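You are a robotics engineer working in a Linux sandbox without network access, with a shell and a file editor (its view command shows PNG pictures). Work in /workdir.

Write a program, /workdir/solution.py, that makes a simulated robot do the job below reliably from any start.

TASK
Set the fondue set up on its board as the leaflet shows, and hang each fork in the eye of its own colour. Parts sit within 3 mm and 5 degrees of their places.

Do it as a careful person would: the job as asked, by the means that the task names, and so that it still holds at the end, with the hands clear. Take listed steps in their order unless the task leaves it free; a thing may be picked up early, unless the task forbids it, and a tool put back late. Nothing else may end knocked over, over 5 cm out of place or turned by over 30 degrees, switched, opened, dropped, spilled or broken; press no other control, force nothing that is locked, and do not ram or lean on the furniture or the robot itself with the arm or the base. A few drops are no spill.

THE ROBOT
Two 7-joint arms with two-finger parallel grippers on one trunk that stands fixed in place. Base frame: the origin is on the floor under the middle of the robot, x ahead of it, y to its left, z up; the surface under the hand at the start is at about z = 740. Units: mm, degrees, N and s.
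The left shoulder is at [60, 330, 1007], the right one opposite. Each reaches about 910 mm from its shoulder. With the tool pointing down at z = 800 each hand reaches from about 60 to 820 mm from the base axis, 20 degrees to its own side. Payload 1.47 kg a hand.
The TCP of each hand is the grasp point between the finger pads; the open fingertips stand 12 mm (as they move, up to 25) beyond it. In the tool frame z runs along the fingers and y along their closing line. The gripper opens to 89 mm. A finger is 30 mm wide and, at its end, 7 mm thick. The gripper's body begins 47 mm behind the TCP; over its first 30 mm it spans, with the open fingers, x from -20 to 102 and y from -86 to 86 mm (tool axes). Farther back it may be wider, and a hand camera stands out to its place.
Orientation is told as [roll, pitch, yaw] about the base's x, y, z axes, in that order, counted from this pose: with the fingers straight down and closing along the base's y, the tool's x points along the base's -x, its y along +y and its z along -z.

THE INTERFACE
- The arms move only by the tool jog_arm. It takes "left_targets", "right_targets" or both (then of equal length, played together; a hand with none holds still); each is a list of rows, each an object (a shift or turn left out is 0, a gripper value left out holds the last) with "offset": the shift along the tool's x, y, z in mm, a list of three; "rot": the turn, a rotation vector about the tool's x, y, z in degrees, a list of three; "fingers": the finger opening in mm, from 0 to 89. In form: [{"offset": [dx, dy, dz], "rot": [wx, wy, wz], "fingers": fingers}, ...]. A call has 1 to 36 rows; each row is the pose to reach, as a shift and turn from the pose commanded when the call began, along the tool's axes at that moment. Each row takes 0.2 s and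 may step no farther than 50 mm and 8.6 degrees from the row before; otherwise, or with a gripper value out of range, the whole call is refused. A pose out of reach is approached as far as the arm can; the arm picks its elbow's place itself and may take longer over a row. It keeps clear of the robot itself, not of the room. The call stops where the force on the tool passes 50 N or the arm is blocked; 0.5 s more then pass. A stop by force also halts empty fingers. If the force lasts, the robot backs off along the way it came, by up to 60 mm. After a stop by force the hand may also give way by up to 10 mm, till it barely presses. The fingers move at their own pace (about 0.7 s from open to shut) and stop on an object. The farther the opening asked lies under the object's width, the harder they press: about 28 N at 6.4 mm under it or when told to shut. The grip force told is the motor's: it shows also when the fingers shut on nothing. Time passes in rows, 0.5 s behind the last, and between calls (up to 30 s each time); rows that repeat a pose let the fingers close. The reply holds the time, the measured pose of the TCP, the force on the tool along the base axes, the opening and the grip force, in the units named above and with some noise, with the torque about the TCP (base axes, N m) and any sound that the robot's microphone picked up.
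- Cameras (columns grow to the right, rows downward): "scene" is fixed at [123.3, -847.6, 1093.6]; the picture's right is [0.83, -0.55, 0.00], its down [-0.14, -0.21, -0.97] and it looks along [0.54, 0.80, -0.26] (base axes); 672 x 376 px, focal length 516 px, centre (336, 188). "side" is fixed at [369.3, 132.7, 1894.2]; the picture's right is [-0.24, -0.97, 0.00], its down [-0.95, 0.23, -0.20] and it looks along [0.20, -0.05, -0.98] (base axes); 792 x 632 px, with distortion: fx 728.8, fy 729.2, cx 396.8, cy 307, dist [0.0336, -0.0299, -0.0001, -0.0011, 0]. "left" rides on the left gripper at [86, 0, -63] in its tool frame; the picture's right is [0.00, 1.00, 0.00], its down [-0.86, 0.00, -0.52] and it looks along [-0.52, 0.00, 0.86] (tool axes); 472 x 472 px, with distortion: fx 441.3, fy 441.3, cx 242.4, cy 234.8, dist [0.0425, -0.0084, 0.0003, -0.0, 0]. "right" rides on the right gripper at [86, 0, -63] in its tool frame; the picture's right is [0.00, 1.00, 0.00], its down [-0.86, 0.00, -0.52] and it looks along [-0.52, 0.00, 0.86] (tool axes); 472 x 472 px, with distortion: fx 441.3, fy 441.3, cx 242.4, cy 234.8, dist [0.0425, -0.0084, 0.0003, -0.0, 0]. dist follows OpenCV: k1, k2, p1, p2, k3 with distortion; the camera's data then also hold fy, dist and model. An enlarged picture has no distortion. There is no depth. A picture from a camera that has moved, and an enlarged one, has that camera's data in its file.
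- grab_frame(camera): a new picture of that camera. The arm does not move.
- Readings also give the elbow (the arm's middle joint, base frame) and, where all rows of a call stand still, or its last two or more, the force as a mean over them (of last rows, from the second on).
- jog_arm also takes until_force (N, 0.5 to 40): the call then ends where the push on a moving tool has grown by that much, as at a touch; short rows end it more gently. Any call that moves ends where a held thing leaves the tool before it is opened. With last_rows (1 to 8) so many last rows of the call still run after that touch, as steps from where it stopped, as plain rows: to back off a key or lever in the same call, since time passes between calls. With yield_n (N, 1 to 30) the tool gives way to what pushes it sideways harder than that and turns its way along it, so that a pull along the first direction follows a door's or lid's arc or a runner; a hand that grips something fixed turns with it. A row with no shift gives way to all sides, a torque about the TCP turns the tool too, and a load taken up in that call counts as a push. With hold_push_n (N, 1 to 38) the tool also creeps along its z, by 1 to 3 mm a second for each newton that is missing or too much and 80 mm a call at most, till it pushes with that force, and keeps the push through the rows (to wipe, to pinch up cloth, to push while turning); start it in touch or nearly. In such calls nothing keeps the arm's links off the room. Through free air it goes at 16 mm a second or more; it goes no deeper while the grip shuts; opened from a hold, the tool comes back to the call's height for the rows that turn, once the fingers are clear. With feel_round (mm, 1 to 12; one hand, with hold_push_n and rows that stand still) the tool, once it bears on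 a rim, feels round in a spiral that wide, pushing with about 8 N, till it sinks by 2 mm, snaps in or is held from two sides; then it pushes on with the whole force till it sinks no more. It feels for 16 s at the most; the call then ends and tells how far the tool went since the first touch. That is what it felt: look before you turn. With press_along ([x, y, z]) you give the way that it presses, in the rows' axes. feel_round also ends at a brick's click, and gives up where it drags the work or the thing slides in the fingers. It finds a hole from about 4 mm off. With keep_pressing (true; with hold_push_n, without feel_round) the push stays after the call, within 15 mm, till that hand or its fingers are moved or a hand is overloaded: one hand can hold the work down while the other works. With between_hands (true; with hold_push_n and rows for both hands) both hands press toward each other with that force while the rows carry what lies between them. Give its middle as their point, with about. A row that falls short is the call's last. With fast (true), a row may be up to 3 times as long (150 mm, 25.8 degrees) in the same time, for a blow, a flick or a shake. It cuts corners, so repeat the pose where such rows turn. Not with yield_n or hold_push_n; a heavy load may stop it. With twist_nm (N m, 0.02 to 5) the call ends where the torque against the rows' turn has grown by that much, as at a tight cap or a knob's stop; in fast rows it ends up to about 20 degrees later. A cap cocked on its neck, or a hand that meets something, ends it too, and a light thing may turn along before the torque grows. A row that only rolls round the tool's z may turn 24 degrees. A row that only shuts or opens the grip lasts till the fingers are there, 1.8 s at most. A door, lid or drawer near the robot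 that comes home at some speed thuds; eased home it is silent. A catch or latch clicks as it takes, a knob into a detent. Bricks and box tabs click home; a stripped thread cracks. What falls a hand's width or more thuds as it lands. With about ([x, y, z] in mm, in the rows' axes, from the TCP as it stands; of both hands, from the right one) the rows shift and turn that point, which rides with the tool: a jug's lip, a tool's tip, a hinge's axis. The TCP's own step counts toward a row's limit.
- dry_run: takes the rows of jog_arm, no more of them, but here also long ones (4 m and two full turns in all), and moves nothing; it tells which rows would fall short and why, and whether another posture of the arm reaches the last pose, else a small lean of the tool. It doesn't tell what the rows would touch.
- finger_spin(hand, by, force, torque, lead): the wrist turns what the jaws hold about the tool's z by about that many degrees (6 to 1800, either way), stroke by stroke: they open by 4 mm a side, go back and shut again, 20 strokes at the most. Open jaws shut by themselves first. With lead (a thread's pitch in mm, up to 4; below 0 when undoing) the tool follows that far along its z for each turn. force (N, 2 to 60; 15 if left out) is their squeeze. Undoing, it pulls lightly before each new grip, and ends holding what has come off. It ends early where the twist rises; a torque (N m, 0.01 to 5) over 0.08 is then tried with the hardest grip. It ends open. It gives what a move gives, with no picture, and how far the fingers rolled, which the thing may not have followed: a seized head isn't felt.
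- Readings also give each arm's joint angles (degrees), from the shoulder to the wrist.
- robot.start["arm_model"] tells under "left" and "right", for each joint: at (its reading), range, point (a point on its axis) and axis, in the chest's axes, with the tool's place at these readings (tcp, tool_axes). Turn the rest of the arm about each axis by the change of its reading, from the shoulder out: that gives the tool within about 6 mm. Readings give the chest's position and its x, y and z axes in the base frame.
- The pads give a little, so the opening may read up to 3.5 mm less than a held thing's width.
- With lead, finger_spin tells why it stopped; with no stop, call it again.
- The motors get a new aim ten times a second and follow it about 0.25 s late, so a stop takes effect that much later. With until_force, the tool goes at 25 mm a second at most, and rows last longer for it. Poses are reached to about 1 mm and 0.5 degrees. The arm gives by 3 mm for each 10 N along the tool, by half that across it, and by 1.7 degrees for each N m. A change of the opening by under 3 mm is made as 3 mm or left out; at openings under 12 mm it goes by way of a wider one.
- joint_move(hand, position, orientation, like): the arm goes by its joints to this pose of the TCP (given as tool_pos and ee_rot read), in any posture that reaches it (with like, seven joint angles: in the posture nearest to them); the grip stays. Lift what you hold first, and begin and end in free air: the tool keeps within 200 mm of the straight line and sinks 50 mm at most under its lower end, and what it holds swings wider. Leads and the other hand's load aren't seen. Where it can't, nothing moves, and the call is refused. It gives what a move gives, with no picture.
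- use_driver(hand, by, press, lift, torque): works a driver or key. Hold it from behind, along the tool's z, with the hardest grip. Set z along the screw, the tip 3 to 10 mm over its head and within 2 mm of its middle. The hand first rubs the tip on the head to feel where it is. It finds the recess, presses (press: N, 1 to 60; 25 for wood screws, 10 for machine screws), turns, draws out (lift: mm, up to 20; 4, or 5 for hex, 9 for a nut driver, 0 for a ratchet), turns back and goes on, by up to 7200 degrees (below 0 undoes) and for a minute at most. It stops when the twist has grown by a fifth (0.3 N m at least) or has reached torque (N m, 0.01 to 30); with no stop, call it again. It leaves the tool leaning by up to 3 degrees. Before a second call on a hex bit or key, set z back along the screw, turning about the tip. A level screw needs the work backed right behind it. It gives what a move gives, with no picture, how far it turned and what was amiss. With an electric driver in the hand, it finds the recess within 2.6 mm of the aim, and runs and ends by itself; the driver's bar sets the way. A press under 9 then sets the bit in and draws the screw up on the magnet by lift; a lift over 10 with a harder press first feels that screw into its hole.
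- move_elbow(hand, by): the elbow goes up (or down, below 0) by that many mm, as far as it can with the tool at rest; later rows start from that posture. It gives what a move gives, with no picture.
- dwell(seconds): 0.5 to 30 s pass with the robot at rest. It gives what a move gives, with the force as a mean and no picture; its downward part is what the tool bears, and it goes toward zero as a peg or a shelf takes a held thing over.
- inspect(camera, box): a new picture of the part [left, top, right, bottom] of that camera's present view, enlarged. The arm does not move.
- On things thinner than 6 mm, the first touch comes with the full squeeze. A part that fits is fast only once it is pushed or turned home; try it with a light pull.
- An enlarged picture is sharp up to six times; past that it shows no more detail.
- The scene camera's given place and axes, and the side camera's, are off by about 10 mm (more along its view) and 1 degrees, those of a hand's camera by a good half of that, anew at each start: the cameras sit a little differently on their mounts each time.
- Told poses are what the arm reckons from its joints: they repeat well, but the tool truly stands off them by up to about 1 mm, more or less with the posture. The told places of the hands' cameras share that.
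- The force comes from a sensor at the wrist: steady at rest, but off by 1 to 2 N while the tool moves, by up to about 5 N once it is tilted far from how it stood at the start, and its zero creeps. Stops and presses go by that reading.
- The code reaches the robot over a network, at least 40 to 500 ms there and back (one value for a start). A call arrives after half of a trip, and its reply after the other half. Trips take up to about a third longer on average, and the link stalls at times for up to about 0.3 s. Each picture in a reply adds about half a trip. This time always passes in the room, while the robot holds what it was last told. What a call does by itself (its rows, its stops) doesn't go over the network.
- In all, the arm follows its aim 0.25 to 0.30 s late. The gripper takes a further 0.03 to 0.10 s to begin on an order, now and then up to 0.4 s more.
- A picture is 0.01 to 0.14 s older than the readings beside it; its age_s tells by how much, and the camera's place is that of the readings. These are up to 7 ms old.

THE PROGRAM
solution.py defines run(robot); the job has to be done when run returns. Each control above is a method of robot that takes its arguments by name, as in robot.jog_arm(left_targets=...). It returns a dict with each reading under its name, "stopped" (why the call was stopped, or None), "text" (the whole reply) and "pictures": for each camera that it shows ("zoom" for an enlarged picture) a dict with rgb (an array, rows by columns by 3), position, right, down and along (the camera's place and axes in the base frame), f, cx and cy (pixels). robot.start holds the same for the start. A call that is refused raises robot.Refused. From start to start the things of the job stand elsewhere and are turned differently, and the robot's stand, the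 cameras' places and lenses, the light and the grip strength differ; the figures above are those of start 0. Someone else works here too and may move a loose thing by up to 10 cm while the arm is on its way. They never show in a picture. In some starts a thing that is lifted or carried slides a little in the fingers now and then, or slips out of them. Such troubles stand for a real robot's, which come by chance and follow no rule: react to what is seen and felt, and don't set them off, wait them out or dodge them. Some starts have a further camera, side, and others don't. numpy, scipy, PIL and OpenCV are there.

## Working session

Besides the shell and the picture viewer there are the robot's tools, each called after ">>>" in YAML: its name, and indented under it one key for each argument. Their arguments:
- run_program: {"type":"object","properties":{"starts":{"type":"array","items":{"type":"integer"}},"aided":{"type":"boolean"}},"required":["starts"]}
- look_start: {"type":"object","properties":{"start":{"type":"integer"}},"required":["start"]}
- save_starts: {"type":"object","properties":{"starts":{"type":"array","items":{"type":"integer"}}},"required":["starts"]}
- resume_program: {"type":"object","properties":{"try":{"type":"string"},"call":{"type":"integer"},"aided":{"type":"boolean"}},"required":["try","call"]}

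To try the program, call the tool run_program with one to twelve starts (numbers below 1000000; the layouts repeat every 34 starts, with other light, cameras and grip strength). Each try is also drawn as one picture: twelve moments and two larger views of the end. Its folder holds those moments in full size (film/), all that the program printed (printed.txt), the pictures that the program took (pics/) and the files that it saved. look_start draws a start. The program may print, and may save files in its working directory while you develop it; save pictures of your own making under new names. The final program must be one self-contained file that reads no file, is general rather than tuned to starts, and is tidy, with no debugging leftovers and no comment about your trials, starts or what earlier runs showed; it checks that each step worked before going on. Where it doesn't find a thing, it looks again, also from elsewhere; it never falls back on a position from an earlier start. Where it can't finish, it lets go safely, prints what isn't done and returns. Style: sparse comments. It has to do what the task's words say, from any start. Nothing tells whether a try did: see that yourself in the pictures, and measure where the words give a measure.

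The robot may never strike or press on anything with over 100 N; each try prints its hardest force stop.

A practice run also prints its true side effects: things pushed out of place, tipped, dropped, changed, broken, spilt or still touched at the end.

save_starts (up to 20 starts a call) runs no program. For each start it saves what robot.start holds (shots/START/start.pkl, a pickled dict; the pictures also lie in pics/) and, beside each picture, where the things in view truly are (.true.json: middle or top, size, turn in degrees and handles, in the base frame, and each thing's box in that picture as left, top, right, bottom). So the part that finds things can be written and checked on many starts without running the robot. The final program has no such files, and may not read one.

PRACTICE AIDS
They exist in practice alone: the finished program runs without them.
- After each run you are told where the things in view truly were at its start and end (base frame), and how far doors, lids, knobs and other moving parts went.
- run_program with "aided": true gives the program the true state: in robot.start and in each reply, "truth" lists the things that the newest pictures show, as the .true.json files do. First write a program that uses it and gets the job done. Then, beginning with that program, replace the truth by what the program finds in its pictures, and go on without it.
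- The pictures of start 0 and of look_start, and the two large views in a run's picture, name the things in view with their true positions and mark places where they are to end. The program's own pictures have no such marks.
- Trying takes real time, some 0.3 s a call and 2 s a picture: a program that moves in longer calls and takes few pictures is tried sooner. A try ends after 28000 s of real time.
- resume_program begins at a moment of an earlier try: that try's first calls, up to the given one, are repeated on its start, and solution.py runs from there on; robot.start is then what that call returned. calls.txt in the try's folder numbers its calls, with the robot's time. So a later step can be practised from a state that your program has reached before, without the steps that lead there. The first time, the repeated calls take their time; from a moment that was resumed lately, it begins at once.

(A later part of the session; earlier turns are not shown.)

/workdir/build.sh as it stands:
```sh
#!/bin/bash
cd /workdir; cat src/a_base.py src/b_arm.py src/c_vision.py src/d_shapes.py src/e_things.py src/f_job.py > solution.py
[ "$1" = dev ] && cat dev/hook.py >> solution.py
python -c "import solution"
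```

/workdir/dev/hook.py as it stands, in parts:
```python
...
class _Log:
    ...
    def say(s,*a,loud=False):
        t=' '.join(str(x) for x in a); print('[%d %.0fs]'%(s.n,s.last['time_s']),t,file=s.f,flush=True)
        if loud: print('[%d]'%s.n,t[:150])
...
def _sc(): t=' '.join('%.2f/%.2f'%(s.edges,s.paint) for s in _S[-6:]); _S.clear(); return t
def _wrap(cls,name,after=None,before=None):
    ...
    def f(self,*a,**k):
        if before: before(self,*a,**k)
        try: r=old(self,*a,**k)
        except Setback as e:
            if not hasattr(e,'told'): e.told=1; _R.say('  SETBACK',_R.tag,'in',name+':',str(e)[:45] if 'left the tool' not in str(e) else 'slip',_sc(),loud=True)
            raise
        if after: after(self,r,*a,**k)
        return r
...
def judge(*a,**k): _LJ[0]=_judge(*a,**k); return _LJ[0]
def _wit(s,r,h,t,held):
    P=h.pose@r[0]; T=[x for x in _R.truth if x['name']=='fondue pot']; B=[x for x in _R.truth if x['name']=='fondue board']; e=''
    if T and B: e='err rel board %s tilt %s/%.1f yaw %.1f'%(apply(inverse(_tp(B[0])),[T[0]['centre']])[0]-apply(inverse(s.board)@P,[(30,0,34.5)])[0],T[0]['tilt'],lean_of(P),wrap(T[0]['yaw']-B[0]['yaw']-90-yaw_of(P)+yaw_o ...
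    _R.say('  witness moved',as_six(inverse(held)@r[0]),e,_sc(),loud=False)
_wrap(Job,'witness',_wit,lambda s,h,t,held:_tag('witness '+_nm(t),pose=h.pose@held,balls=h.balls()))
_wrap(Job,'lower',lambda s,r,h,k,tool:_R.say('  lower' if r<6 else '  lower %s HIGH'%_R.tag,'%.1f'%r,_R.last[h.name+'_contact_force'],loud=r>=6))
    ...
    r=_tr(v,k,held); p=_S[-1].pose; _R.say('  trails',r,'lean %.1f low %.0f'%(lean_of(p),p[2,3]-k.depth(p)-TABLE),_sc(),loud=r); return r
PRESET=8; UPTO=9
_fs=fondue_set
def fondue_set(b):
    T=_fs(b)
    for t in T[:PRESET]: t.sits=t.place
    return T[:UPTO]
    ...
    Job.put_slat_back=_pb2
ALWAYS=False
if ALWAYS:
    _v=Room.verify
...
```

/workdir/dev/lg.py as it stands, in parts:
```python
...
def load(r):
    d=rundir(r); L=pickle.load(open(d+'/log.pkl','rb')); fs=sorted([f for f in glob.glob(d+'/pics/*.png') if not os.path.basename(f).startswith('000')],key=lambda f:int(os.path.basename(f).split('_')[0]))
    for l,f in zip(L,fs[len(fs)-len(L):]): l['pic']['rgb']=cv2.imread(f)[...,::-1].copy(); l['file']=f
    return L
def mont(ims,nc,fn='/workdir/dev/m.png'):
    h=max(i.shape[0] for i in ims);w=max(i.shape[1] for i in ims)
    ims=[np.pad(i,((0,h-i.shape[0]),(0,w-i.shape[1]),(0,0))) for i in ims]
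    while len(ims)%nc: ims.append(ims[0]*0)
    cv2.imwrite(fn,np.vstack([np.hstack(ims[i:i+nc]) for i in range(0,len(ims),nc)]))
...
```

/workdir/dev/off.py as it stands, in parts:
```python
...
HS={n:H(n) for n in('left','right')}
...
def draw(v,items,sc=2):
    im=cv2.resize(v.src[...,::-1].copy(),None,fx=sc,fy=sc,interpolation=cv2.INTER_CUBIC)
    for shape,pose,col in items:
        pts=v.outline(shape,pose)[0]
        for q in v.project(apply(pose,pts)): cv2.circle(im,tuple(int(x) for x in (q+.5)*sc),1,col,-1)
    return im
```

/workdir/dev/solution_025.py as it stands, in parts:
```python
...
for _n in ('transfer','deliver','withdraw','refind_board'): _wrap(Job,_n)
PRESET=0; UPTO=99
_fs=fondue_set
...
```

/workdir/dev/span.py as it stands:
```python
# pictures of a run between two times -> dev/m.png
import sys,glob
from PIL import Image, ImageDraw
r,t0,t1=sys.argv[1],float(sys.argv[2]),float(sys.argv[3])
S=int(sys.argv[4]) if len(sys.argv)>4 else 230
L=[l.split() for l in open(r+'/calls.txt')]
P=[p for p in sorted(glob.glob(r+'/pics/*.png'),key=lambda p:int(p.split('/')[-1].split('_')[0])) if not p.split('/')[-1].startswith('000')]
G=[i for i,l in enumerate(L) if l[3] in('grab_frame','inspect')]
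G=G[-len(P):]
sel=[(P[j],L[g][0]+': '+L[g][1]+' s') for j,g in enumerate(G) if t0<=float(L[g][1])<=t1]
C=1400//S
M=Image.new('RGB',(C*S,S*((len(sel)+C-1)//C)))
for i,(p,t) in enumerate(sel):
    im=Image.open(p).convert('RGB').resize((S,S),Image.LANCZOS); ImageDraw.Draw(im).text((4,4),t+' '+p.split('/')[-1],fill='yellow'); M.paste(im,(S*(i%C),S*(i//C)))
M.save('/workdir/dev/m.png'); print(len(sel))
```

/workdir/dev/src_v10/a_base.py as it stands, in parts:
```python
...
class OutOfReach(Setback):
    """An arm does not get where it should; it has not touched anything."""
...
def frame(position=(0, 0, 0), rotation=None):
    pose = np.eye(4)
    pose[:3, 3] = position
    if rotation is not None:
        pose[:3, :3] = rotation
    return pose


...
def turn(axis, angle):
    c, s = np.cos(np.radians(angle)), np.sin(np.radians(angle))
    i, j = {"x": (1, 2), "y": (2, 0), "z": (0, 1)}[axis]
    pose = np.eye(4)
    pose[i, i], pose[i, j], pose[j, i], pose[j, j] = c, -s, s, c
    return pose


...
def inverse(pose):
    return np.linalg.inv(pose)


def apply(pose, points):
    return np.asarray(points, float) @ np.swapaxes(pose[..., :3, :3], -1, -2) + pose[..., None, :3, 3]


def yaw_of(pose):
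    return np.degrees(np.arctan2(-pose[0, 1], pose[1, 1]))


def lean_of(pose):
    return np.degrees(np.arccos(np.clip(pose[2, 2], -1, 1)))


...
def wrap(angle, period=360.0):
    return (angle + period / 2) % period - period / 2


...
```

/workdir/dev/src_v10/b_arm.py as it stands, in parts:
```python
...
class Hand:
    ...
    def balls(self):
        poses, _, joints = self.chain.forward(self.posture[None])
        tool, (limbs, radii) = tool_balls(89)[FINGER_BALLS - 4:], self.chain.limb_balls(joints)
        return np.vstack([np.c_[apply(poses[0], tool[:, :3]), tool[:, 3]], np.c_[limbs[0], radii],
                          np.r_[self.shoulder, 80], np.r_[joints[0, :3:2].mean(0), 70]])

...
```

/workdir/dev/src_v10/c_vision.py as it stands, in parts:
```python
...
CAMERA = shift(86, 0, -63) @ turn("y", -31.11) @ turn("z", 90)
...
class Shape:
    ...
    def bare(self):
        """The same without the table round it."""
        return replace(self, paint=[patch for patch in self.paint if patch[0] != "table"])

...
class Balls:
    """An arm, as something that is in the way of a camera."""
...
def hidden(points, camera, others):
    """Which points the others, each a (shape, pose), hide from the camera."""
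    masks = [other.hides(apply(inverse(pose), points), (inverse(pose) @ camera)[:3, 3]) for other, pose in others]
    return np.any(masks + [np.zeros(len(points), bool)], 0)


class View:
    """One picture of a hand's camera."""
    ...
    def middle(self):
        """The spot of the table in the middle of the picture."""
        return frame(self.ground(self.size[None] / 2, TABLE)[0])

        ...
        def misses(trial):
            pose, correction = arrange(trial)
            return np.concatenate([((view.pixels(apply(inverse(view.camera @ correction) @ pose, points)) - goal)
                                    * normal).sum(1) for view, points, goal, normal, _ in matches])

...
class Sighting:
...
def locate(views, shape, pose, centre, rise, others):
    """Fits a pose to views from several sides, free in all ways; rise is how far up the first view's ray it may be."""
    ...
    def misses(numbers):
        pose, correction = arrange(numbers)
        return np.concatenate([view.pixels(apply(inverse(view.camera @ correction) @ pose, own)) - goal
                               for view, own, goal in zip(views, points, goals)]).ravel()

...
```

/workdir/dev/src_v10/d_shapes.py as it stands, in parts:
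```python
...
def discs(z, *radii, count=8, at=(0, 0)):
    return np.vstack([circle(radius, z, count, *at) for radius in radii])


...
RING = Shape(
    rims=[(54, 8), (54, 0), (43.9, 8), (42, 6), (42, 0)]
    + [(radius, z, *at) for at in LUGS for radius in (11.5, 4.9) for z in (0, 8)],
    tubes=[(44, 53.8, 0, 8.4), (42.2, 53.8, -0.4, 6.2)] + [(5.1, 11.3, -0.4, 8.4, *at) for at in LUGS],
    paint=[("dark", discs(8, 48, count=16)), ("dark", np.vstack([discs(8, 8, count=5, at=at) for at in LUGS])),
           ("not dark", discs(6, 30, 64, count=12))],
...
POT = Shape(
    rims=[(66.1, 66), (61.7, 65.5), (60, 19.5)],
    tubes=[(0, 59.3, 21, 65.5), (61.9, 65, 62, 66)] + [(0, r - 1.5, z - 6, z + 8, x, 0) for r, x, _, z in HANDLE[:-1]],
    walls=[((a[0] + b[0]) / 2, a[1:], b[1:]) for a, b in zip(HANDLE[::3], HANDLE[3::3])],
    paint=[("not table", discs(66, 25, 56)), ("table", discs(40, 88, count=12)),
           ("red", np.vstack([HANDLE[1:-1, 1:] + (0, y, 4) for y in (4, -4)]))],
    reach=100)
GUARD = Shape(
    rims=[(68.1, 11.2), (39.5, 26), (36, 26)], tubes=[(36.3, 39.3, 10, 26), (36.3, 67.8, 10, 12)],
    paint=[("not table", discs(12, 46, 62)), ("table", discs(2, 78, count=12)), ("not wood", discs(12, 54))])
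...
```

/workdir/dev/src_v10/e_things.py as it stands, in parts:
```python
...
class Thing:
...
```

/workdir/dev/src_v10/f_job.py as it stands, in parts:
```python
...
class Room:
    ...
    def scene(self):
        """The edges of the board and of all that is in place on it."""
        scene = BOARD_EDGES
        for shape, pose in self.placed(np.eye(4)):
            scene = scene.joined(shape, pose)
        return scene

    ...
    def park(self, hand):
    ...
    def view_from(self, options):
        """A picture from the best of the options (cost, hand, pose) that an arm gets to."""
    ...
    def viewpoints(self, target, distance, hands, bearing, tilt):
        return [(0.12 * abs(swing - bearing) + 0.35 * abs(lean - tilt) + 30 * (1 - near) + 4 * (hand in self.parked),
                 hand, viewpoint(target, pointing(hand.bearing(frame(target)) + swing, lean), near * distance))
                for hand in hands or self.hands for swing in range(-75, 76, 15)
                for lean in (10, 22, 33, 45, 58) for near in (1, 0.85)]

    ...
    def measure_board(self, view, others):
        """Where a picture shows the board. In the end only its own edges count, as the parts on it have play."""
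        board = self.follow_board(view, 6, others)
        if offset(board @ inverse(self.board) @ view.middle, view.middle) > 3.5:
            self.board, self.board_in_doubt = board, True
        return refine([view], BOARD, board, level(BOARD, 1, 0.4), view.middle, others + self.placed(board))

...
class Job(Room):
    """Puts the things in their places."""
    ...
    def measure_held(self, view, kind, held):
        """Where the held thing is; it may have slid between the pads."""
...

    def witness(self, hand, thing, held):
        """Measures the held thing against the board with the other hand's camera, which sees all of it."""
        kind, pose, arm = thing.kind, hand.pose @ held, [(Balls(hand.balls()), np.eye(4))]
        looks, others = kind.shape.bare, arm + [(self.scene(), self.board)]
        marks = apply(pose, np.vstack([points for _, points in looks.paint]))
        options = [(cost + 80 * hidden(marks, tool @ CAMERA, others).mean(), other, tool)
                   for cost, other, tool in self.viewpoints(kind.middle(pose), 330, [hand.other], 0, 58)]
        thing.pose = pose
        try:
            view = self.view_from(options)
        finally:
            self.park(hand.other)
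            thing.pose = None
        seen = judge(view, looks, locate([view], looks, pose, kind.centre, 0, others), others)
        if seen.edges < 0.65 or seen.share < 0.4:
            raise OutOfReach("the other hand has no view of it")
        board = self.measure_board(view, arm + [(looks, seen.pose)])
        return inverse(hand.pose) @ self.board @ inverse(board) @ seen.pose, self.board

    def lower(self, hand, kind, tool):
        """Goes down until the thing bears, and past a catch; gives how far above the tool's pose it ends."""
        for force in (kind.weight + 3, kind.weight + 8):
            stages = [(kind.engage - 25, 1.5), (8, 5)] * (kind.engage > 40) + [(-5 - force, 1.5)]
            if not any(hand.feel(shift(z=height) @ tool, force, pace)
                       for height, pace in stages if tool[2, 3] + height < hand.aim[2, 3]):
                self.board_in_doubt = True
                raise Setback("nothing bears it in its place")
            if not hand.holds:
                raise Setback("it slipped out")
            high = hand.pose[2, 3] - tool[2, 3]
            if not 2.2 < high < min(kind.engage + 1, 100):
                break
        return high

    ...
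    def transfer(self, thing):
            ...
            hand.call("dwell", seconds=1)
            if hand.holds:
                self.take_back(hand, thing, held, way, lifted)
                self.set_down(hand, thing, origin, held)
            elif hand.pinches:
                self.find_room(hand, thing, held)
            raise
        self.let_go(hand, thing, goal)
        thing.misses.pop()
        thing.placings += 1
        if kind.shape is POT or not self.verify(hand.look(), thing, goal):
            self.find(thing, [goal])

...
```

```bash
cd /workdir && python - <<'EOF'
import re
p='src/f_job.py'; s=open(p).read()
old=s[s.index('    def witness(self'):s.index('    def lower(self')]
new='''    def witness(self, hand, thing, held):
        """Measures the held pot against the board with the other hand's camera, which sees more of it."""
        kind, pose, arm = thing.kind, hand.pose @ held, [(Balls(hand.balls()), np.eye(4))]
        others, marks = arm + [(self.scene(), self.board)], [apply(pose, points) for _, points in POT.bare.paint]
        options = [(cost + sum(40 * hidden(points, tool @ CAMERA, others).mean() for points in marks), other, tool)
                   for cost, other, tool in self.viewpoints(kind.middle(pose), 330, [hand.other], 0, 58)]
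        thing.pose = pose
        try:
            view = self.view_from(options)
        finally:
            self.park(hand.other)
            thing.pose = None
        looks = POT_BODY if hidden(marks[-1], view.camera, others).mean() > 0.7 else POT.bare
        seen = judge(view, looks, locate([view], looks, pose, kind.centre, 0, others), others)
        if seen.edges < 0.65 or seen.share < 0.4:
            raise OutOfReach("the other hand has no view of it")
        if looks is POT_BODY:  # the handle is hidden, but the pads still have the same spot of the rim
            before, now = (apply(inverse(each) @ hand.pose, [(0, 0, 16)])[0] for each in (pose, seen.pose))
            seen.pose = seen.pose @ turn("z", np.degrees(np.arctan2(now[1], now[0]) - np.arctan2(before[1], before[0])))
        board = self.measure_board(view, arm + [(looks, seen.pose)])
        return inverse(hand.pose) @ self.board @ inverse(board) @ seen.pose, self.board

'''
s=s.replace(old,new)
assert s.count('        thing.misses.pop()\n')==1
s=s.replace('        thing.misses.pop()\n','')
open(p,'w').write(s)
p='src/d_shapes.py'; s=open(p).read()
s=s.replace('''    reach=100)
GUARD''','''    reach=100)
POT_BODY = replace(POT, walls=[], paint=POT.paint[:1])
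GUARD''')
open(p,'w').write(s)
EOF
cat /tmp/bash_jobs.1000/ec081208dfc9/stdout
```

```text
64
old ok [0.81 0.83 0.89] lead over any [0.06 0.1  0.19] far [0.47 0.51 0.52] []
mix ok [0.89 0.9  0.96] lead over any [0.07 0.09 0.15] far [0.44 0.46 0.47] []
mix2 ok [0.92 0.94 0.96] lead over any [0.07 0.1  0.15] far [0.44 0.46 0.47] []
```

```bash
cd /workdir && python - <<'EOF'
p='src/d_shapes.py'; s=open(p).read()
old='''    paint=[("not table", discs(66, 25, 56)), ("table", discs(40, 88, count=12)),
'''
new='''    paint=[("not table", np.vstack([discs(66, 45), discs(66, 64, count=24)])), ("table", discs(40, 88, count=12)),
'''
assert old in s; open(p,'w').write(s.replace(old,new))
p='dev/hook.py'; s=open(p).read()
s=s.replace('PRESET=8; UPTO=9','PRESET=0; UPTO=99')
s=s.replace("ALWAYS=False\n",'''AGAIN={'pot':4,'splash guard':2,'snuffer':2,'stove ring':2,'leg 2':2,'fuel tin':2,'red fork':2}
_fits=Thing.fits
Thing.fits=lambda s,p,b:_fits(s,p,b) and s.placings>=AGAIN.get(s.name,0)
_loc=locate
def locate(v,looks,*a):
    if looks is POT_BODY: _R.say('  BLIND',loud=True)
    return _loc(v,looks,*a)
ALWAYS=False
''')
s=s.replace("_sc(),loud=False)\n_wrap(Job,'witness'","_sc(),loud=True)\n_wrap(Job,'witness'")
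open(p,'w').write(s)
EOF
./build.sh dev && awk 'length>120' src/*.py
```

```text
(no output)
```

>>> run_program:
  starts: [638,527,532]
  aided: true

```text
start 638: the program ran to its end; ended at 1413 s after 854 calls; force stops 0; side effects: none; picture: runs/046_start638/film.png
truly, at the start (base frame, mm): fondue board middle [660.0, 0.0, 812.0], turned -90.0 degrees; stove leg middle [738.0, -231.0, 785.0], turned -87.0 degrees; stove leg middle [739.0, -271.0, 785.0], turned -87.0 degrees; stove leg middle [741.0, -311.0, 785.0], turned -87.0 degrees; burner bowl middle [484.0, -44.0, 753.0], turned 174.0 degrees; fuel tin middle [467.0, 65.0, 756.0], turned 106.0 degrees; burner cover middle [455.0, -161.0, 747.0], turned -80.0 degrees; burner snuffer middle [862.0, -267.0, 752.0], turned 128.0 degrees; stove ring middle [483.0, 273.0, 756.0], turned -111.0 degrees; fondue pot middle [719.0, 455.0, 775.0], turned -78.0 degrees; splash guard middle [660.0, 253.0, 753.0], turned -97.0 degrees; red fondue fork middle [569.0, -368.0, 761.0], turned -73.0 degrees; yellow fondue fork middle [540.0, -270.0, 761.0], turned -73.0 degrees; green fondue fork middle [589.0, -433.0, 761.0], turned -73.0 degrees; blue fondue fork middle [559.0, -335.0, 761.0], turned -73.0 degrees; white fondue fork middle [549.0, -302.0, 761.0], turned -73.0 degrees
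truly, at the end (base frame, mm): fondue board middle [660.0, 0.0, 812.0], turned -90.0 degrees; stove leg middle [629.0, 116.0, 800.0], turned -56.0 degrees; stove leg middle [629.0, 8.0, 800.0], turned -95.0 degrees; stove leg middle [722.0, 62.0, 800.0], turned -123.0 degrees; burner bowl middle [660.0, 61.0, 773.0], turned 132.0 degrees; fuel tin middle [660.0, 61.0, 780.0], turned 115.0 degrees; burner cover middle [660.0, 62.0, 793.0], turned -69.0 degrees; burner snuffer middle [660.0, 61.0, 806.0], turned 126.0 degrees; stove ring middle [670.0, 62.0, 834.0], turned -90.0 degrees; fondue pot middle [630.0, 62.0, 864.0], turned -90.0 degrees; splash guard middle [661.0, 61.0, 901.0], turned -114.0 degrees; red fondue fork middle [661.0, -136.0, 862.0], turned 92.0 degrees; yellow fondue fork middle [692.0, -118.0, 862.0], turned 93.0 degrees; green fondue fork middle [691.0, -82.0, 862.0], turned 96.0 degrees; blue fondue fork middle [659.0, -64.0, 862.0], turned 99.0 degrees; white fondue fork middle [629.0, -83.0, 862.0], turned 98.0 degrees
[60]   slat [476.1 276. ] 68
[104]   found fuel tin loose rel [ 0.9 -0.2  0. ] lean 0.0 yaw 99.6 err[-0.5 -0.6 -0. ] 
[133]   SETBACK look burner_cover in pick: the fingers closed to 0 mm 
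[161]   found burner cover loose rel [ 150.8 -144.2  -46. ] lean 0.0 yaw 90.7 err[ 0.6 -0.6 -0. ] 
[211]   found snuffer loose rel [-0.9 -1.2  0. ] lean 0.0 yaw 91.2 err[-1.5  0.2 -0. ] 
[290]   found leg 2 loose rel [-1.1  1.1  0. ] lean 0.0 yaw 122.7 err[-1.1  0.2 -0. ] 
[379]   slat [590.2  94.5] -92
[379]   found stove ring loose rel [-0.2 -0.6  0. ] lean 0.0 yaw 0.1 err[-0.1 -0.5  0. ] 
[428]   witness moved [-2.5  0.3 -2.7  0.6 -0.6 -1.2] err rel board [ 1.1 -1.3  1.3] tilt 1/1.2 yaw 0.3 0.57/1.00
[440]   found pot loose rel [ 1.1  0.2 -0. ] lean 0.0 yaw 0.9 err[ 0.7 -0.5  1. ] 
[460]   witness moved [-1.5  1.7 -1.4  0.7 -0.8  0.2] err rel board [0.2 0.2 0.2] tilt 1/1.1 yaw -0.1 0.57/1.00
[472]   found pot loose rel [ 0.6 -0.1 -0. ] lean 0.0 yaw 0.3 err[ 0.2 -0.7  1. ] 
[497]   BLIND
[497]   SETBACK witness pot in witness: the other hand has no view of it 
[509]   found pot loose rel [-0.3 -0.4 -0. ] lean 0.0 yaw -0.8 err[0.1 0.2 1. ] 
[533]   witness moved [-1.5  0.4 -1.2  0.3 -1.1  0.6] err rel board [-0.3 -0.3  0.2] tilt 1/1.1 yaw 0.1 0.58/1.00
[572]   found splash guard loose rel [ 0.2  0.2 -0. ] lean 0.0 yaw 76.0 err[ 0. -0.  1.] 
[603]    [stopped] left the tool moved [ 0. -0. 60.] gap 0.0
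[604]   SETBACK look green_fork in transfer: slip 
[617]   found green fork loose rel [ 372.2 -156.2 -153.5] lean 90.0 yaw 107.5 err[-3.1 -1.5  5.5] 
[720]   found red fork loose rel [-0.6  1.6  0. ] lean 0.0 yaw -87.0 err[-0.2  2.1 58. ] 
[744]   SETBACK sight red_fork in sight: it cannot be made out between the pads 0.67/1.00 0.45/1.00
[751]   set down red fork [ 660.1 -135.9  920. ] lean 0
[761]   found red fork loose rel [-0.3  2.7  0. ] lean 0.0 yaw -87.0 err[-0.1 -0.5 58. ] 
[785]   lower hover red_fork HIGH 7.4 [-0.4, 0.1, 1.3]
[853]   slat [478.6 277.3] 70
[853]   put back True [476.1 276. ] 68
The fondue set is up.
rss 490 time 1413

start 527: the program ran to its end; ended at 1414 s after 764 calls; force stops 0; side effects: none; picture: runs/046_start527/film.png
truly, at the start (base frame, mm): fondue board middle [579.0, 37.0, 812.0], turned -90.0 degrees; stove leg middle [671.0, -190.0, 785.0], turned -96.0 degrees; stove leg middle [667.0, -230.0, 785.0], turned -96.0 degrees; stove leg middle [663.0, -270.0, 785.0], turned -96.0 degrees; burner bowl middle [338.0, 103.0, 753.0], turned -71.0 degrees; fuel tin middle [447.0, 136.0, 756.0], turned -169.0 degrees; burner cover middle [434.0, 42.0, 747.0], turned 112.0 degrees; burner snuffer middle [505.0, -437.0, 752.0], turned -87.0 degrees; stove ring middle [405.0, 274.0, 756.0], turned -89.0 degrees; fondue pot middle [671.0, 535.0, 775.0], turned 97.0 degrees; splash guard middle [592.0, 291.0, 753.0], turned -89.0 degrees; red fondue fork middle [443.0, -279.0, 761.0], turned -83.0 degrees; yellow fondue fork middle [430.0, -178.0, 761.0], turned -83.0 degrees; green fondue fork middle [451.0, -346.0, 761.0], turned -83.0 degrees; blue fondue fork middle [438.0, -245.0, 761.0], turned -83.0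 degrees; white fondue fork middle [434.0, -211.0, 761.0], turned -83.0 degrees
truly, at the end (base frame, mm): fondue board middle [579.0, 37.0, 812.0], turned -90.0 degrees; stove leg middle [548.0, 153.0, 800.0], turned -59.0 degrees; stove leg middle [641.0, 100.0, 800.0], turned -68.0 degrees; stove leg middle [548.0, 46.0, 800.0], turned -98.0 degrees; burner bowl middle [579.0, 99.0, 773.0], turned -56.0 degrees; fuel tin middle [579.0, 99.0, 780.0], turned -166.0 degrees; burner cover middle [579.0, 99.0, 793.0], turned 124.0 degrees; burner snuffer middle [579.0, 99.0, 806.0], turned -34.0 degrees; stove ring middle [589.0, 100.0, 834.0], turned -90.0 degrees; fondue pot middle [549.0, 100.0, 864.0], turned -90.0 degrees; splash guard middle [579.0, 100.0, 901.0], turned -108.0 degrees; red fondue fork middle [579.0, -100.0, 862.0], turned 101.0 degrees; yellow fondue fork middle [611.0, -80.0, 862.0], turned 99.0 degrees; green fondue fork middle [610.0, -44.0, 862.0], turned 132.0 degrees; blue fondue fork middle [580.0, -27.0, 862.0], turned 105.0 degrees; white fondue fork middle [549.0, -46.0, 862.0], turned 53.0 degrees
[60]   slat [398.7 274.5] -90
[104]   found fuel tin loose rel [ 0.7  0.7 -0. ] lean 0.0 yaw 90.5 err[-0.8  0.6 -0. ] 
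[171]   found snuffer loose rel [0.1 0.4 0. ] lean 0.0 yaw 142.9 err[-0.1 -0.8 -0. ] 
[242]   found leg 2 loose rel [-0.1 -0.   0. ] lean 0.0 yaw 121.7 err[ 0.3 -0.1  0. ] 
[320]   slat [506.3 132.2] -90
[320]   found stove ring loose rel [ 0.  -0.3 -0. ] lean 0.0 yaw 0.2 err[-1.   0.2 -0. ] 
[325]   SETBACK look stove_ring in confirm: it is not as it was 0.89/0.43
[333]   slat [506.4 132.3] -90
[333]   found stove ring loose rel [-0.1 -0.1 -0. ] lean 0.0 yaw 0.2 err[-0.9  0.3 -0. ] 
[387]   witness moved [-1.3 -0.1 -2.2 -0.2  0.1 -0.7] err rel board [ 0.3 -1.8  1.3] tilt 1/0.5 yaw 0.6 0.60/1.00
[398]   found pot loose rel [1.  0.5 0. ] lean 0.0 yaw 0.4 err[-0.4  0.3  1. ] 
[418]   witness moved [-0.8  0.5 -1.8  0.4 -1.  -0.1] err rel board [ 0.4 -1.7  0.6] tilt 1/1.1 yaw 1.1 0.57/1.00
[429]   found pot loose rel [ 1.   0.7 -0. ] lean 0.0 yaw 0.9 err[-0.4  0.1  1. ] 
[449]   witness moved [-0.6 -0.5  0.8 -1.2  0.1  0.4] err rel board [-0.2 -0.1  1.1] tilt 1/1.1 yaw -0.1 0.64/1.00
[461]   found pot loose rel [ 0.4  0.8 -0. ] lean 0.0 yaw -0.8 err[-0.9 -0.5  1. ] 
[481]   SETBACK witness pot in witness: the other hand has no view of it 
[533]   found splash guard loose rel [-0.4  0.4 -0. ] lean 0.0 yaw 71.3 err[-1.   0.7  1. ] 
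[680]   found red fork loose rel [ 0.2  0.7 -0. ] lean 0.0 yaw -81.3 err[ 0.1  0.  58. ] 
The fondue set is up.
rss 495 time 1414

start 532: the program ran to its end; ended at 2038 s after 1045 calls; force stops 0; side effects: none; picture: runs/046_start532/film.png
truly, at the start (base frame, mm): fondue board middle [714.0, 43.0, 812.0], turned 93.0 degrees; stove leg middle [766.0, -170.0, 785.0], turned -93.0 degrees; stove leg middle [764.0, -210.0, 785.0], turned -93.0 degrees; stove leg middle [762.0, -249.0, 785.0], turned -93.0 degrees; burner bowl middle [476.0, 121.0, 753.0], turned 97.0 degrees; fuel tin middle [556.0, -61.0, 756.0], turned -39.0 degrees; burner cover middle [461.0, 4.0, 747.0], turned 139.0 degrees; burner snuffer middle [813.0, -418.0, 752.0], turned 24.0 degrees; stove ring middle [516.0, 289.0, 756.0], turned -94.0 degrees; fondue pot middle [701.0, 523.0, 775.0], turned -159.0 degrees; splash guard middle [721.0, 291.0, 753.0], turned -85.0 degrees; red fondue fork middle [621.0, -310.0, 761.0], turned -88.0 degrees; yellow fondue fork middle [618.0, -208.0, 761.0], turned -88.0 degrees; green fondue fork middle [623.0, -378.0, 761.0], turned -88.0 degrees; blue fondue fork middle [620.0, -276.0, 761.0], turned -88.0 degrees; white fondue fork middle [619.0, -242.0, 761.0], turned -88.0 degrees
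truly, at the end (base frame, mm): fondue board middle [714.0, 43.0, 812.0], turned 93.0 degrees; stove leg middle [745.0, 37.0, 800.0], turned -31.0 degrees; stove leg middle [750.0, -71.0, 800.0], turned -115.0 degrees; stove leg middle [655.0, -22.0, 800.0], turned -70.0 degrees; burner bowl middle [717.0, -20.0, 773.0], turned 127.0 degrees; fuel tin middle [717.0, -19.0, 780.0], turned -29.0 degrees; burner cover middle [717.0, -19.0, 793.0], turned 150.0 degrees; burner snuffer middle [717.0, -20.0, 806.0], turned 55.0 degrees; stove ring middle [722.0, -27.0, 834.0], turned -147.0 degrees; fondue pot middle [746.0, -16.0, 864.0], turned 94.0 degrees; splash guard middle [717.0, -19.0, 901.0], turned -109.0 degrees; red fondue fork middle [708.0, 178.0, 862.0], turned 129.0 degrees; yellow fondue fork middle [677.0, 159.0, 862.0], turned 60.0 degrees; green fondue fork middle [679.0, 124.0, 862.0], turned 112.0 degrees; blue fondue fork middle [710.0, 106.0, 862.0], turned 56.0 degrees; white fondue fork middle [742.0, 127.0, 862.0], turned 109.0 degrees
K hover stove_ring in deliver: it does not go in 
[368]    [stopped] left the tool moved [-0.  0. 51.] gap 0.0
[368]   SETBACK hover stove_ring in transfer: slip 
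[478]   slat [640.4  59. ] -86
[478]   found stove ring loose rel [ 1.2 -6.6  6.4] lean 6.4 yaw 3.7 err[-0.9  0.2 -0.6] 
[526]   witness moved [-3.1 -5.4 -7.  -4.6  3.2 -0.6] err rel board [-0.4  0.  -0.4] tilt 8/7.6 yaw 0.1 0.47/1.00
[538]   found pot loose rel [ 0.1 -1.8 -0. ] lean 0.0 yaw -0.8 err[0.  0.7 1. ] 
[556]   witness moved [ 2.2 -4.1 -8.5 -4.8 -0.6 -3.9] err rel board [-0.4  0.6  1.1] tilt 6/5.4 yaw 3.9 0.72/1.00
[570]   found pot loose rel [-0.9 -2.6 -0. ] lean 0.0 yaw 3.4 err[-1.1 -0.1  1. ] 
[591]   witness moved [-0.2  1.8  0.   0.2 -0.9 -1.8] err rel board [ 0.2 -0.2  0.2] tilt 1/1.1 yaw -0.0 0.62/1.00
[604]   found pot loose rel [ 1.  -0.5 -0. ] lean 0.0 yaw 0.8 err[-0.2 -0.9  1. ] 
[621]   witness moved [-6.   7.6 -9.3  5.   5.4  0.2] err rel board [0.5 0.3 0.7] tilt 7/7.3 yaw 0.9 0.59/1.00
[661]   found splash guard loose rel [ 0.4 -0.  -0. ] lean 0.0 yaw -109.4 err[-0.2  0.9  1. ] 
[785]   found red fork loose rel [ 0.  -1.2 -0. ] lean 0.0 yaw 124.4 err[ 0.5 -0.7 58. ] 
[799]   SETBACK sight red_fork in sight: it cannot be made out between the pads 0.61/1.00 0.40/1.00
[806]   set down red fork [707.3 179.7 920. ] lean 0
[815]   found red fork loose rel [ 0.3 -0.9 -0. ] lean 0.0 yaw 124.6 err[ 0.2 -0.5 58. ] 
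[827]   SETBACK sight red_fork in sight: it cannot be made out between the pads 0.65/1.00 0.38/1.00
[833]   set down red fork [707.4 179.6 920. ] lean 0
[843]   found red fork loose rel [ 0.6 -1.1 -0. ] lean 0.0 yaw 168.7 err[-0.6 -0.2 58. ] 
[856]   SETBACK sight red_fork in sight: it cannot be made out between the pads 0.52/1.00 0.32/1.00
[863]   set down red fork [707.6 179.7 920. ] lean 0
[872]   found red fork loose rel [ 0.7 -1.6 -0. ] lean 0.0 yaw 169.0 err[-0.1 -0.1 58. ] 
[887]   SETBACK sight red_fork in sight: it cannot be made out between the pads 0.59/1.00 0.40/1.00
[894]   set down red fork [707.6 178.9 920. ] lean 0
[904]   found red fork loose rel [-0.8 -2.1 -0. ] lean 0.0 yaw -147.6 err[ 0.4 -0.5 58. ] 
[918]   SETBACK sight red_fork in sight: it cannot be made out between the pads 0.63/1.00 0.41/1.00
[925]   set down red fork [707.6 178.7 920. ] lean 0
[934]   found red fork loose rel [-0.5 -1.7 -0. ] lean 0.0 yaw -146.1 err[ 0.  -0.2 58. ] 
[1044]   slat [510.2 291.9] -92
[1044]   put back True [506.2 289.9] -94
The fondue set is up.
rss 492 time 2038
```

```bash
cd /workdir && awk '/stove ring (left|right)/{f=1} f{print} /pot (left|right)/{if(f) exit}' runs/046_start532/out.txt | cut -c1-200; grep -n -A40 "found red fork" runs/046_start532/out.txt | cut -c1-190 | head -50
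```

```text
[293 566s] stove ring right tilt 24 margin 24
[297 572s]   confirm 0.72/0.92 err[ 0.1 -0.5  0. ]
[299 575s]   confirm 0.59/0.89 err[-0.1 -0.   0. ]
[302 582s]   picked gap 14.5 force 22.6
[304 584s]   trails False lean 2.0 low 61 0.83/0.95
[306 586s]   trails False lean 1.9 low 44 0.84/0.92
[308 589s]   trails False lean 2.2 low 44 0.83/0.91
[310 593s]   trails False lean 2.4 low 124 0.82/0.94
[312 597s]   trails False lean 4.9 low 132 0.63/0.88
[313 597s]   sight 0.65/0.89 0.65/0.89 0.59/1.00 held moved [-1.9 -2.8  1.3  0.  -0.3 -3.6] SLID board [ 0.  -1.1] -0.3 err[ 0.5 -0.9  0. ]
[315 600s]   sight 0.61/0.99 0.60/1.00 0.55/1.00 held moved [ 0.1 -0.   0.2  0.1 -0.4  0.1]  board [-0.1 -1.1] -0.3 err[ 0.3 -0.9  0. ]
[317 606s]   lower 1.4 [-0.8, 0.1, -1.3]
[320 610s]   verify stove ring False 0.75/1.00 0.81/0.80 0.82/0.80 False 
[328 627s]   examine stove ring 1 [717. -19. 836.] e0.70 p0.86 lean 0 err[-0.  -0.1 -0. ] 
[328 627s]   slat [716.7  30. ] -72
[328 627s]   found stove ring loose rel [-0.2  0.2 -0. ] lean 0.0 yaw -0.2 err[-0.  -0.1 -0. ] 
[328 627s] stove ring left tilt 24 margin 30
[334 638s]   confirm 0.79/0.79 err[-0.3  0.9  0. ]
[336 641s]   confirm 0.66/0.85 err[-0.4  0.9  0. ]
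[339 648s]   picked gap 14.7 force 22.9
[341 650s]   trails False lean 6.4 low 128 0.33/0.84
[343 652s]   trails False lean 6.2 low 119 0.31/0.86
[345 654s]   trails False lean 6.3 low 119 0.30/0.86
[347 656s]   trails False lean 6.6 low 119 0.28/0.86
[349 659s]   trails False lean 9.3 low 125 0.29/0.82
[350 659s]   sight 0.32/0.81 0.32/0.81 0.63/1.00 held moved [-3.3 -0.8 -3.8 -5.8  0.2  3.4] SLID board [-1.2  0.3] 0.0 err[-1.8  0.5  0. ]
[352 662s]   sight 0.35/0.81 0.35/0.84 0.54/1.00 held moved [-2.1  0.  -1.7 -1.8  0.   2.7] SLID board [-1.2  0.1] 0.0 err[-1.9  0.3  0. ]
[354 667s]   lower hover stove_ring HIGH 13.8 [-0.1, -0.7, 0.6]
[357 670s]   sight 0.31/0.83 0.32/0.80 0.49/1.00 held moved [-2.1  0.3 -0.6  1.3 -0.7  3.4] SLID board [-1.2 -0.1] 0.0 err[-1.9  0.1  0. ]
[359 674s]   lower hover stove_ring HIGH 13.6 [0.3, -1.0, 0.8]
[362 677s]   sight 0.31/0.83 0.32/0.84 0.49/1.00 held moved [-1.8  0.6  1.6  2.3 -0.5  2.3] SLID board [-1.3  0.1] 0.0 err[-2.   0.3  0. ]
[364 682s]   lower hover stove_ring HIGH 14.3 [-0.3, 0.2, 0.7]
[365 683s]   SETBACK hover stove_ring in deliver: it does not go in 
[368 688s]    [stopped] left the tool moved [-0.  0. 51.] gap 0.0
[368 688s]   SETBACK hover stove_ring in transfer: slip 
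[389 727s]   examine stove ring 1 [717. -19. 836.] e0.61 p0.89 lean 6 err[-0.9  0.2 -0.6] 
[411 762s]   examine stove ring 1 [724. -16. 836.] e0.60 p0.89 lean 6 err[-1.   0.  -0.5] 
[478 886s]   slat [640.4  59. ] -86
[478 886s]   found stove ring loose rel [ 1.2 -6.6  6.4] lean 6.4 yaw 3.7 err[-0.9  0.2 -0.6] 
[478 886s] stove ring left tilt 24 margin 30
[485 900s]   confirm 0.74/0.84 err[-1.2 -0.1 -0.6]
[487 903s]   confirm 0.58/0.84 err[-1.2 -0.1 -0.6]
[490 910s]   picked gap 14.5 force 22.6
[492 911s]   trails False lean 11.4 low 138 0.46/0.89
[494 914s]   trails False lean 11.8 low 126 0.44/0.90
[496 916s]   trails False lean 13.2 low 123 0.39/0.83
[498 918s]   trails False lean 14.6 low 122 0.37/0.84
[500 921s]   trails False lean 14.1 low 124 0.37/0.84
[501 921s]   sight 0.34/0.83 0.53/0.80 0.59/1.00 held moved [-5.1  0.5 -6.3 -3.1  3.2  5.7] SLID board [-1.   0.2] 0.0 err[-1.6  0.5  0. ]
[503 924s]   sight 0.56/0.83 0.59/0.82 0.53/1.00 held moved [-0.2 -0.1 -1.9 -2.3  0.3  0.3]  board [-1.1  0.1] 0.0 err[-1.8  0.4  0. ]
[505 930s]   lower -0.5 [-0.1, 0.6, -1.6]
[508 934s]   verify stove ring True 0.74/1.00 0.80/0.78 0.80/0.78 [-0.2  0.4  0. ] err[-0.2  0.1  0. ]
[508 934s] pot left tilt 31 margin 30
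229:[785 1477s]   found red fork loose rel [ 0.  -1.2 -0. ] lean 0.0 yaw 124.4 err[ 0.5 -0.7 58. ] 
230-[785 1477s] red fork left tilt 60 margin 30
231-[791 1491s]   confirm 0.71/0.71 err[ 0.5 -0.2 58. ]
232-[793 1493s]   confirm 0.68/0.71 err[ 0.3 -0.3 58. ]
233-[796 1500s]   picked gap 13.6 force 23.1
234-[799 1504s]   SETBACK sight red_fork in sight: it cannot be made out between the pads 0.61/1.00 0.40/1.00
235-[806 1523s]   set down red fork [707.3 179.7 920. ] lean 0
236-[815 1536s]   examine red fork 1 [706. 179. 920.] e0.75 p0.85 lean 0 err[ 0.2 -0.5 58. ] 
237:[815 1536s]   found red fork loose rel [ 0.3 -0.9 -0. ] lean 0.0 yaw 124.6 err[ 0.2 -0.5 58. ] 
238-[815 1536s] red fork left tilt 60 margin 30
239-[819 1544s]   confirm 0.66/1.00 err[ 0.3 -0.5 58. ]
240-[821 1546s]   confirm 0.67/1.00 err[ 0.4 -0.4 58. ]
241-[824 1553s]   picked gap 14.0 force 23.2
242-[827 1557s]   SETBACK sight red_fork in sight: it cannot be made out between the pads 0.65/1.00 0.38/1.00
243-[833 1575s]   set down red fork [707.4 179.6 920. ] lean 0
244-[843 1593s]   examine red fork 1 [706. 179. 920.] e0.75 p0.96 lean 0 err[-0.6 -0.2 58. ] 
245:[843 1593s]   found red fork loose rel [ 0.6 -1.1 -0. ] lean 0.0 yaw 168.7 err[-0.6 -0.2 58. ] 
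246-[843 1593s] red fork left tilt 60 margin 30
247-[848 1628s]   confirm 0.67/1.00 err[-0.5 -0.3 58. ]
248-[850 1630s]   confirm 0.68/1.00 err[-0.4 -0.3 58. ]
249-[853 1637s]   picked gap 13.6 force 23.2
250-[856 1642s]   SETBACK sight red_fork in sight: it cannot be made out between the pads 0.52/1.00 0.32/1.00
251-[863 1660s]   set down red fork [707.6 179.7 920. ] lean 0
252-[872 1674s]   examine red fork 1 [706. 179. 920.] e0.74 p0.95 lean 0 err[-0.1 -0.1 58. ] 
253:[872 1674s]   found red fork loose rel [ 0.7 -1.6 -0. ] lean 0.0 yaw 169.0 err[-0.1 -0.1 58. ] 
254-[872 1674s] red fork right tilt 60 margin 30
255-[879 1690s]   confirm 0.74/1.00 err[-0.2 -0.8 58. ]
256-[881 1692s]   confirm 0.75/1.00 err[-0.4 -1.1 58. ]
257-[884 1700s]   picked gap 14.0 force 22.9
258-[887 1704s]   SETBACK sight red_fork in sight: it cannot be made out between the pads 0.59/1.00 0.40/1.00
259-[894 1723s]   set down red fork [707.6 178.9 920. ] lean 0
260-[904 1740s]   examine red fork 1 [706. 179. 920.] e0.71 p0.95 lean 0 err[ 0.4 -0.5 58. ] 
261:[904 1740s]   found red fork loose rel [-0.8 -2.1 -0. ] lean 0.0 yaw -147.6 err[ 0.4 -0.5 58. ] 
262-[904 1740s] red fork right tilt 60 margin 30
263-[909 1752s]   confirm 0.67/0.92 err[-0.1 -0.3 58. ]
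264-[911 1754s]   confirm 0.68/0.84 err[-0.4 -0.3 58. ]
265-[914 1761s]   picked gap 14.0 force 22.9
266-[918 1768s]   SETBACK sight red_fork in sight: it cannot be made out between the pads 0.63/1.00 0.41/1.00
267-[925 1788s]   set down red fork [707.6 178.7 920. ] lean 0
268-[934 1803s]   examine red fork 1 [706. 179. 920.] e0.70 p0.95 lean 0 err[ 0.  -0.2 58. ] 
269:[934 1803s]   found red fork loose rel [-0.5 -1.7 -0. ] lean 0.0 yaw -146.1 err[ 0.  -0.2 58. ] 
270-[934 1803s] red fork left tilt 60 margin 30
271-[940 1817s]   confirm 0.73/1.00 err[-0.5  0.1 58. ]
272-[942 1820s]   confirm 0.71/1.00 err[-0.5 -0.1 58. ]
273-[945 1826s]   picked gap 13.1 force 23.4
274-[948 1831s]   sight 0.84/1.00 0.74/1.00 0.62/1.00 held moved [  -0.2   -0.1    0.5   -0.2   -0.3 -179.7] SLID board [-0.3 -0.1] -0.0 err[-0.9  0.2  0. ]
275-[951 1835s]   sight 0.83/1.00 0.74/1.00 0.52/1.00 held moved [-0.  -0.  -0.1 -0.  -0.  -0. ]  board [ 0.  -0.5] -0.1 err[-0.6 -0.2  0. ]
276-[955 1852s]   lower 0.3 [-0.5, 0.9, 0.1]
277-[958 1856s]   verify red fork True 0.62/1.00 0.74/1.00 0.73/1.00 [-0.2 -1.  -0. ] err[-0.7  1.  58. ]
278-[958 1856s] blue fork left tilt 34 margin 30
```

```bash
cd /workdir && python dev/span.py runs/046_start532 636 730 280
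```

```text
16
```

View /workdir/dev/m.png

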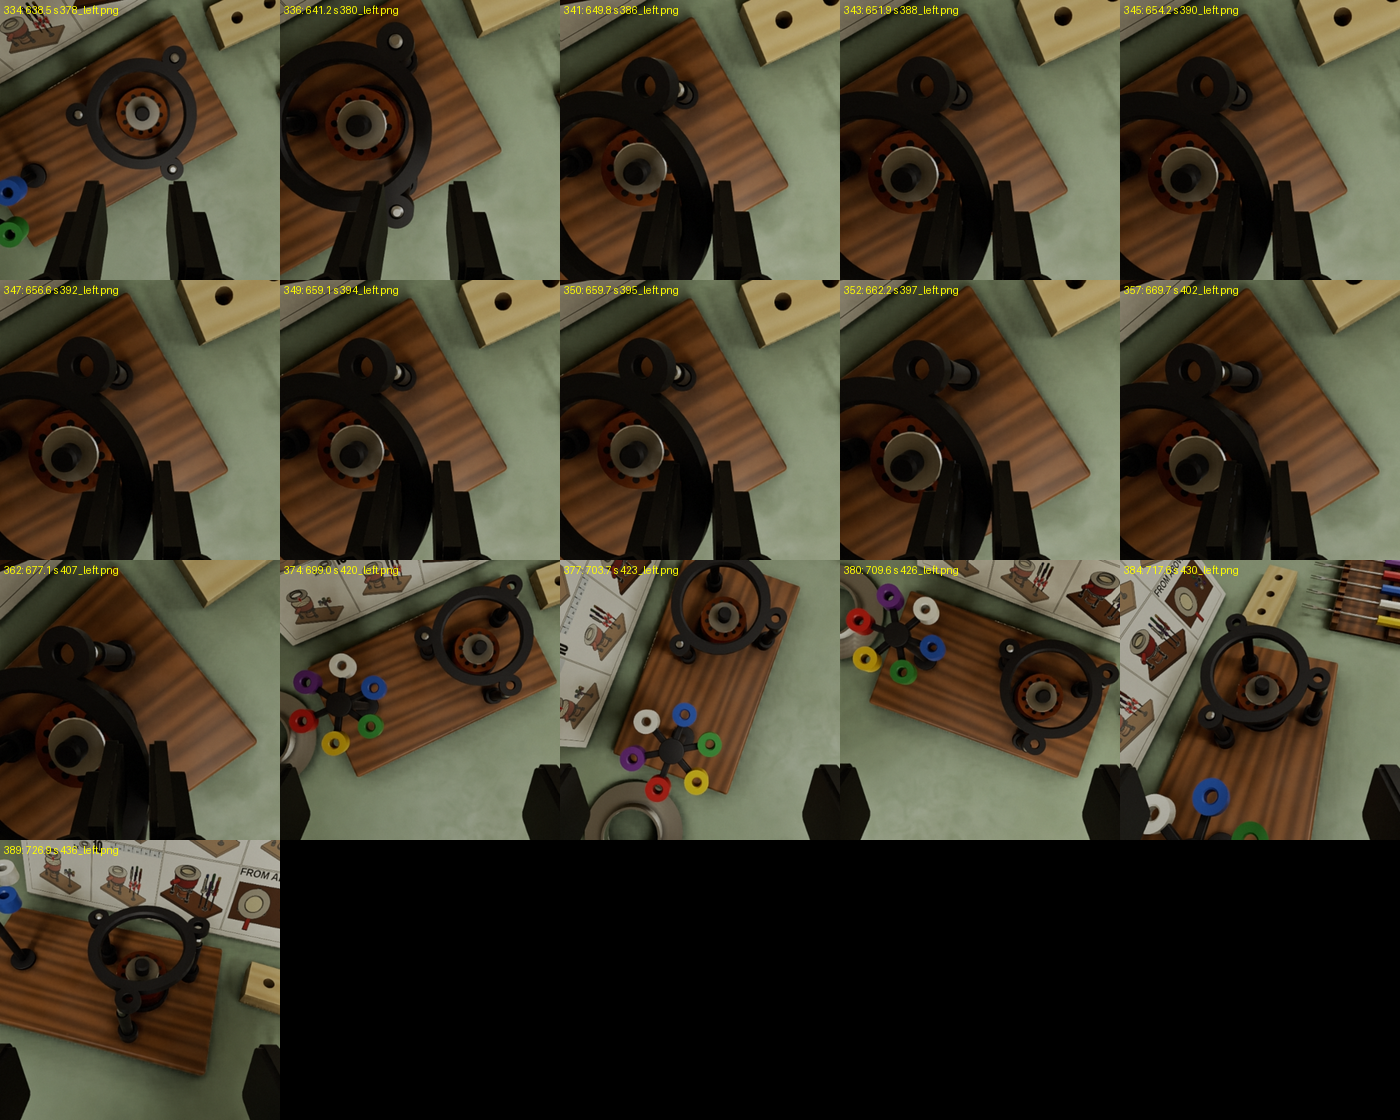

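```bash
cd /workdir/dev && cat > p6.py <<'EOF'
from off import *
import lg
def mk(l):
    h=HS[l['hand']]; h.mount,h.balance=l['extra']['mounts'][h.name]; h.gap=l['read'][h.name+'_finger_gap']; p=l['pic']
    h.pose=frame(l['read'][h.name+'_tool_pos']); v=View(p,h); v.src=(255*(p['rgb']/255.)**0.5).astype(np.uint8); return v
def room(l):
    r=Job.__new__(Job); e=l['extra']; r.board=e['board']; r.things=fondue_set(r.board)
    for t in r.things: t.pose,t.sits=e['things'][t.name]
    return r
if __name__=='__main__':
    L=lg.load('/workdir/runs/046_start532'); ims=[]
    for l in L:
        if l['tag'] in('sight stove_ring','hover stove_ring'):
            v=mk(l); r=room(l); held=l['extra']['held']; T=[t for t in l['truth'] if t['name']=='stove ring']
            k=r.things[7].kind; p=r.measure_held(v,k,held); q=v.tool@held
            f=lambda p:'%s lean %.1f yaw %.1f e %.2f'%(apply(p,[(0,9.7,4)])[0],lean_of(p),wrap(yaw_of(p),120),judge(v,RING,p).edges)
            print(l['call'],'prior',f(q),'| fit',f(p),'| true',T and (T[0]['centre'],T[0]['tilt'],wrap(T[0]['yaw'],120)))
            if l['call'] in(350,352,501): ims.append(draw(v,[(RING,q,(255,0,0)),(RING,p,(0,255,0))],2)[100:,:700])
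    lg.mont(ims[:2],2)
EOF
python p6.py
```

```text
313 prior [721.2  -9.8 878.6] lean 0.1 yaw -26.8 e 0.07 | fit [718.7 -11.7 879.8] lean 0.4 yaw -30.4 e 0.65 | true ([719.0, -28.0, 878.0], 1, -30.0)
315 prior [721.6 -10.5 853. ] lean 0.1 yaw -26.9 e 0.61 | fit [721.6 -10.5 853.2] lean 0.3 yaw -26.8 e 0.61 | true ([723.0, -27.0, 851.0], 1, -27.0)
350 prior [722.5  -9.  878.9] lean 0.1 yaw -26.9 e 0.03 | fit [718.9  -7.7 874.1] lean 5.7 yaw -23.5 e 0.32 | true ([722.0, -26.0, 861.0], 20, -25.0)
352 prior [719.7 -10.8 854.1] lean 0.4 yaw -26.8 e 0.08 | fit [717.5  -9.6 852.1] lean 2.1 yaw -24.1 e 0.35 | true ([721.0, -25.0, 843.0], 7, -24.0)
357 prior [720.6 -10.5 853.7] lean 0.1 yaw -26.8 e 0.08 | fit [718.3  -9.1 853.4] lean 1.6 yaw -23.4 e 0.31 | true ([723.0, -24.0, 842.0], 6, -23.0)
362 prior [720.5  -9.7 853.1] lean 0.5 yaw -26.8 e 0.09 | fit [718.8  -8.3 855.1] lean 2.5 yaw -24.5 e 0.31 | true ([723.0, -24.0, 841.0], 6, -24.0)
374 prior [ 663.3  138.5 1006.8] lean 11.3 yaw -13.5 e -0.00 | fit [ 656.2  140.6 1008.7] lean 11.3 yaw -6.7 e 0.02 | true ([730.0, -25.0, 841.0], 6, -24.0)
377 prior [ 735.1  149.6 1006.9] lean 11.0 yaw -58.4 e -0.03 | fit [ 733.7  152.3 1007.8] lean 11.2 yaw -55.9 e 0.03 | true ([730.0, -25.0, 841.0], 6, -24.0)
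380 prior [ 620.9   79.6 1007.1] lean 11.1 yaw 31.8 e 0.08 | fit [ 619.4   78.9 1007.4] lean 11.1 yaw 33.4 e 0.09 | true ([730.0, -25.0, 841.0], 6, -24.0)
501 prior [721.   -9.4 879.5] lean 0.1 yaw -26.8 e 0.04 | fit [716.1  -6.1 872.6] lean 4.4 yaw -21.0 e 0.53 | true ([719.0, -23.0, 872.0], 9, -21.0)
503 prior [720.7  -9.5 853.7] lean 0.1 yaw -26.8 e 0.48 | fit [720.6  -9.4 851.4] lean 2.4 yaw -26.5 e 0.56 | true ([722.0, -27.0, 853.0], 5, -26.0)
```

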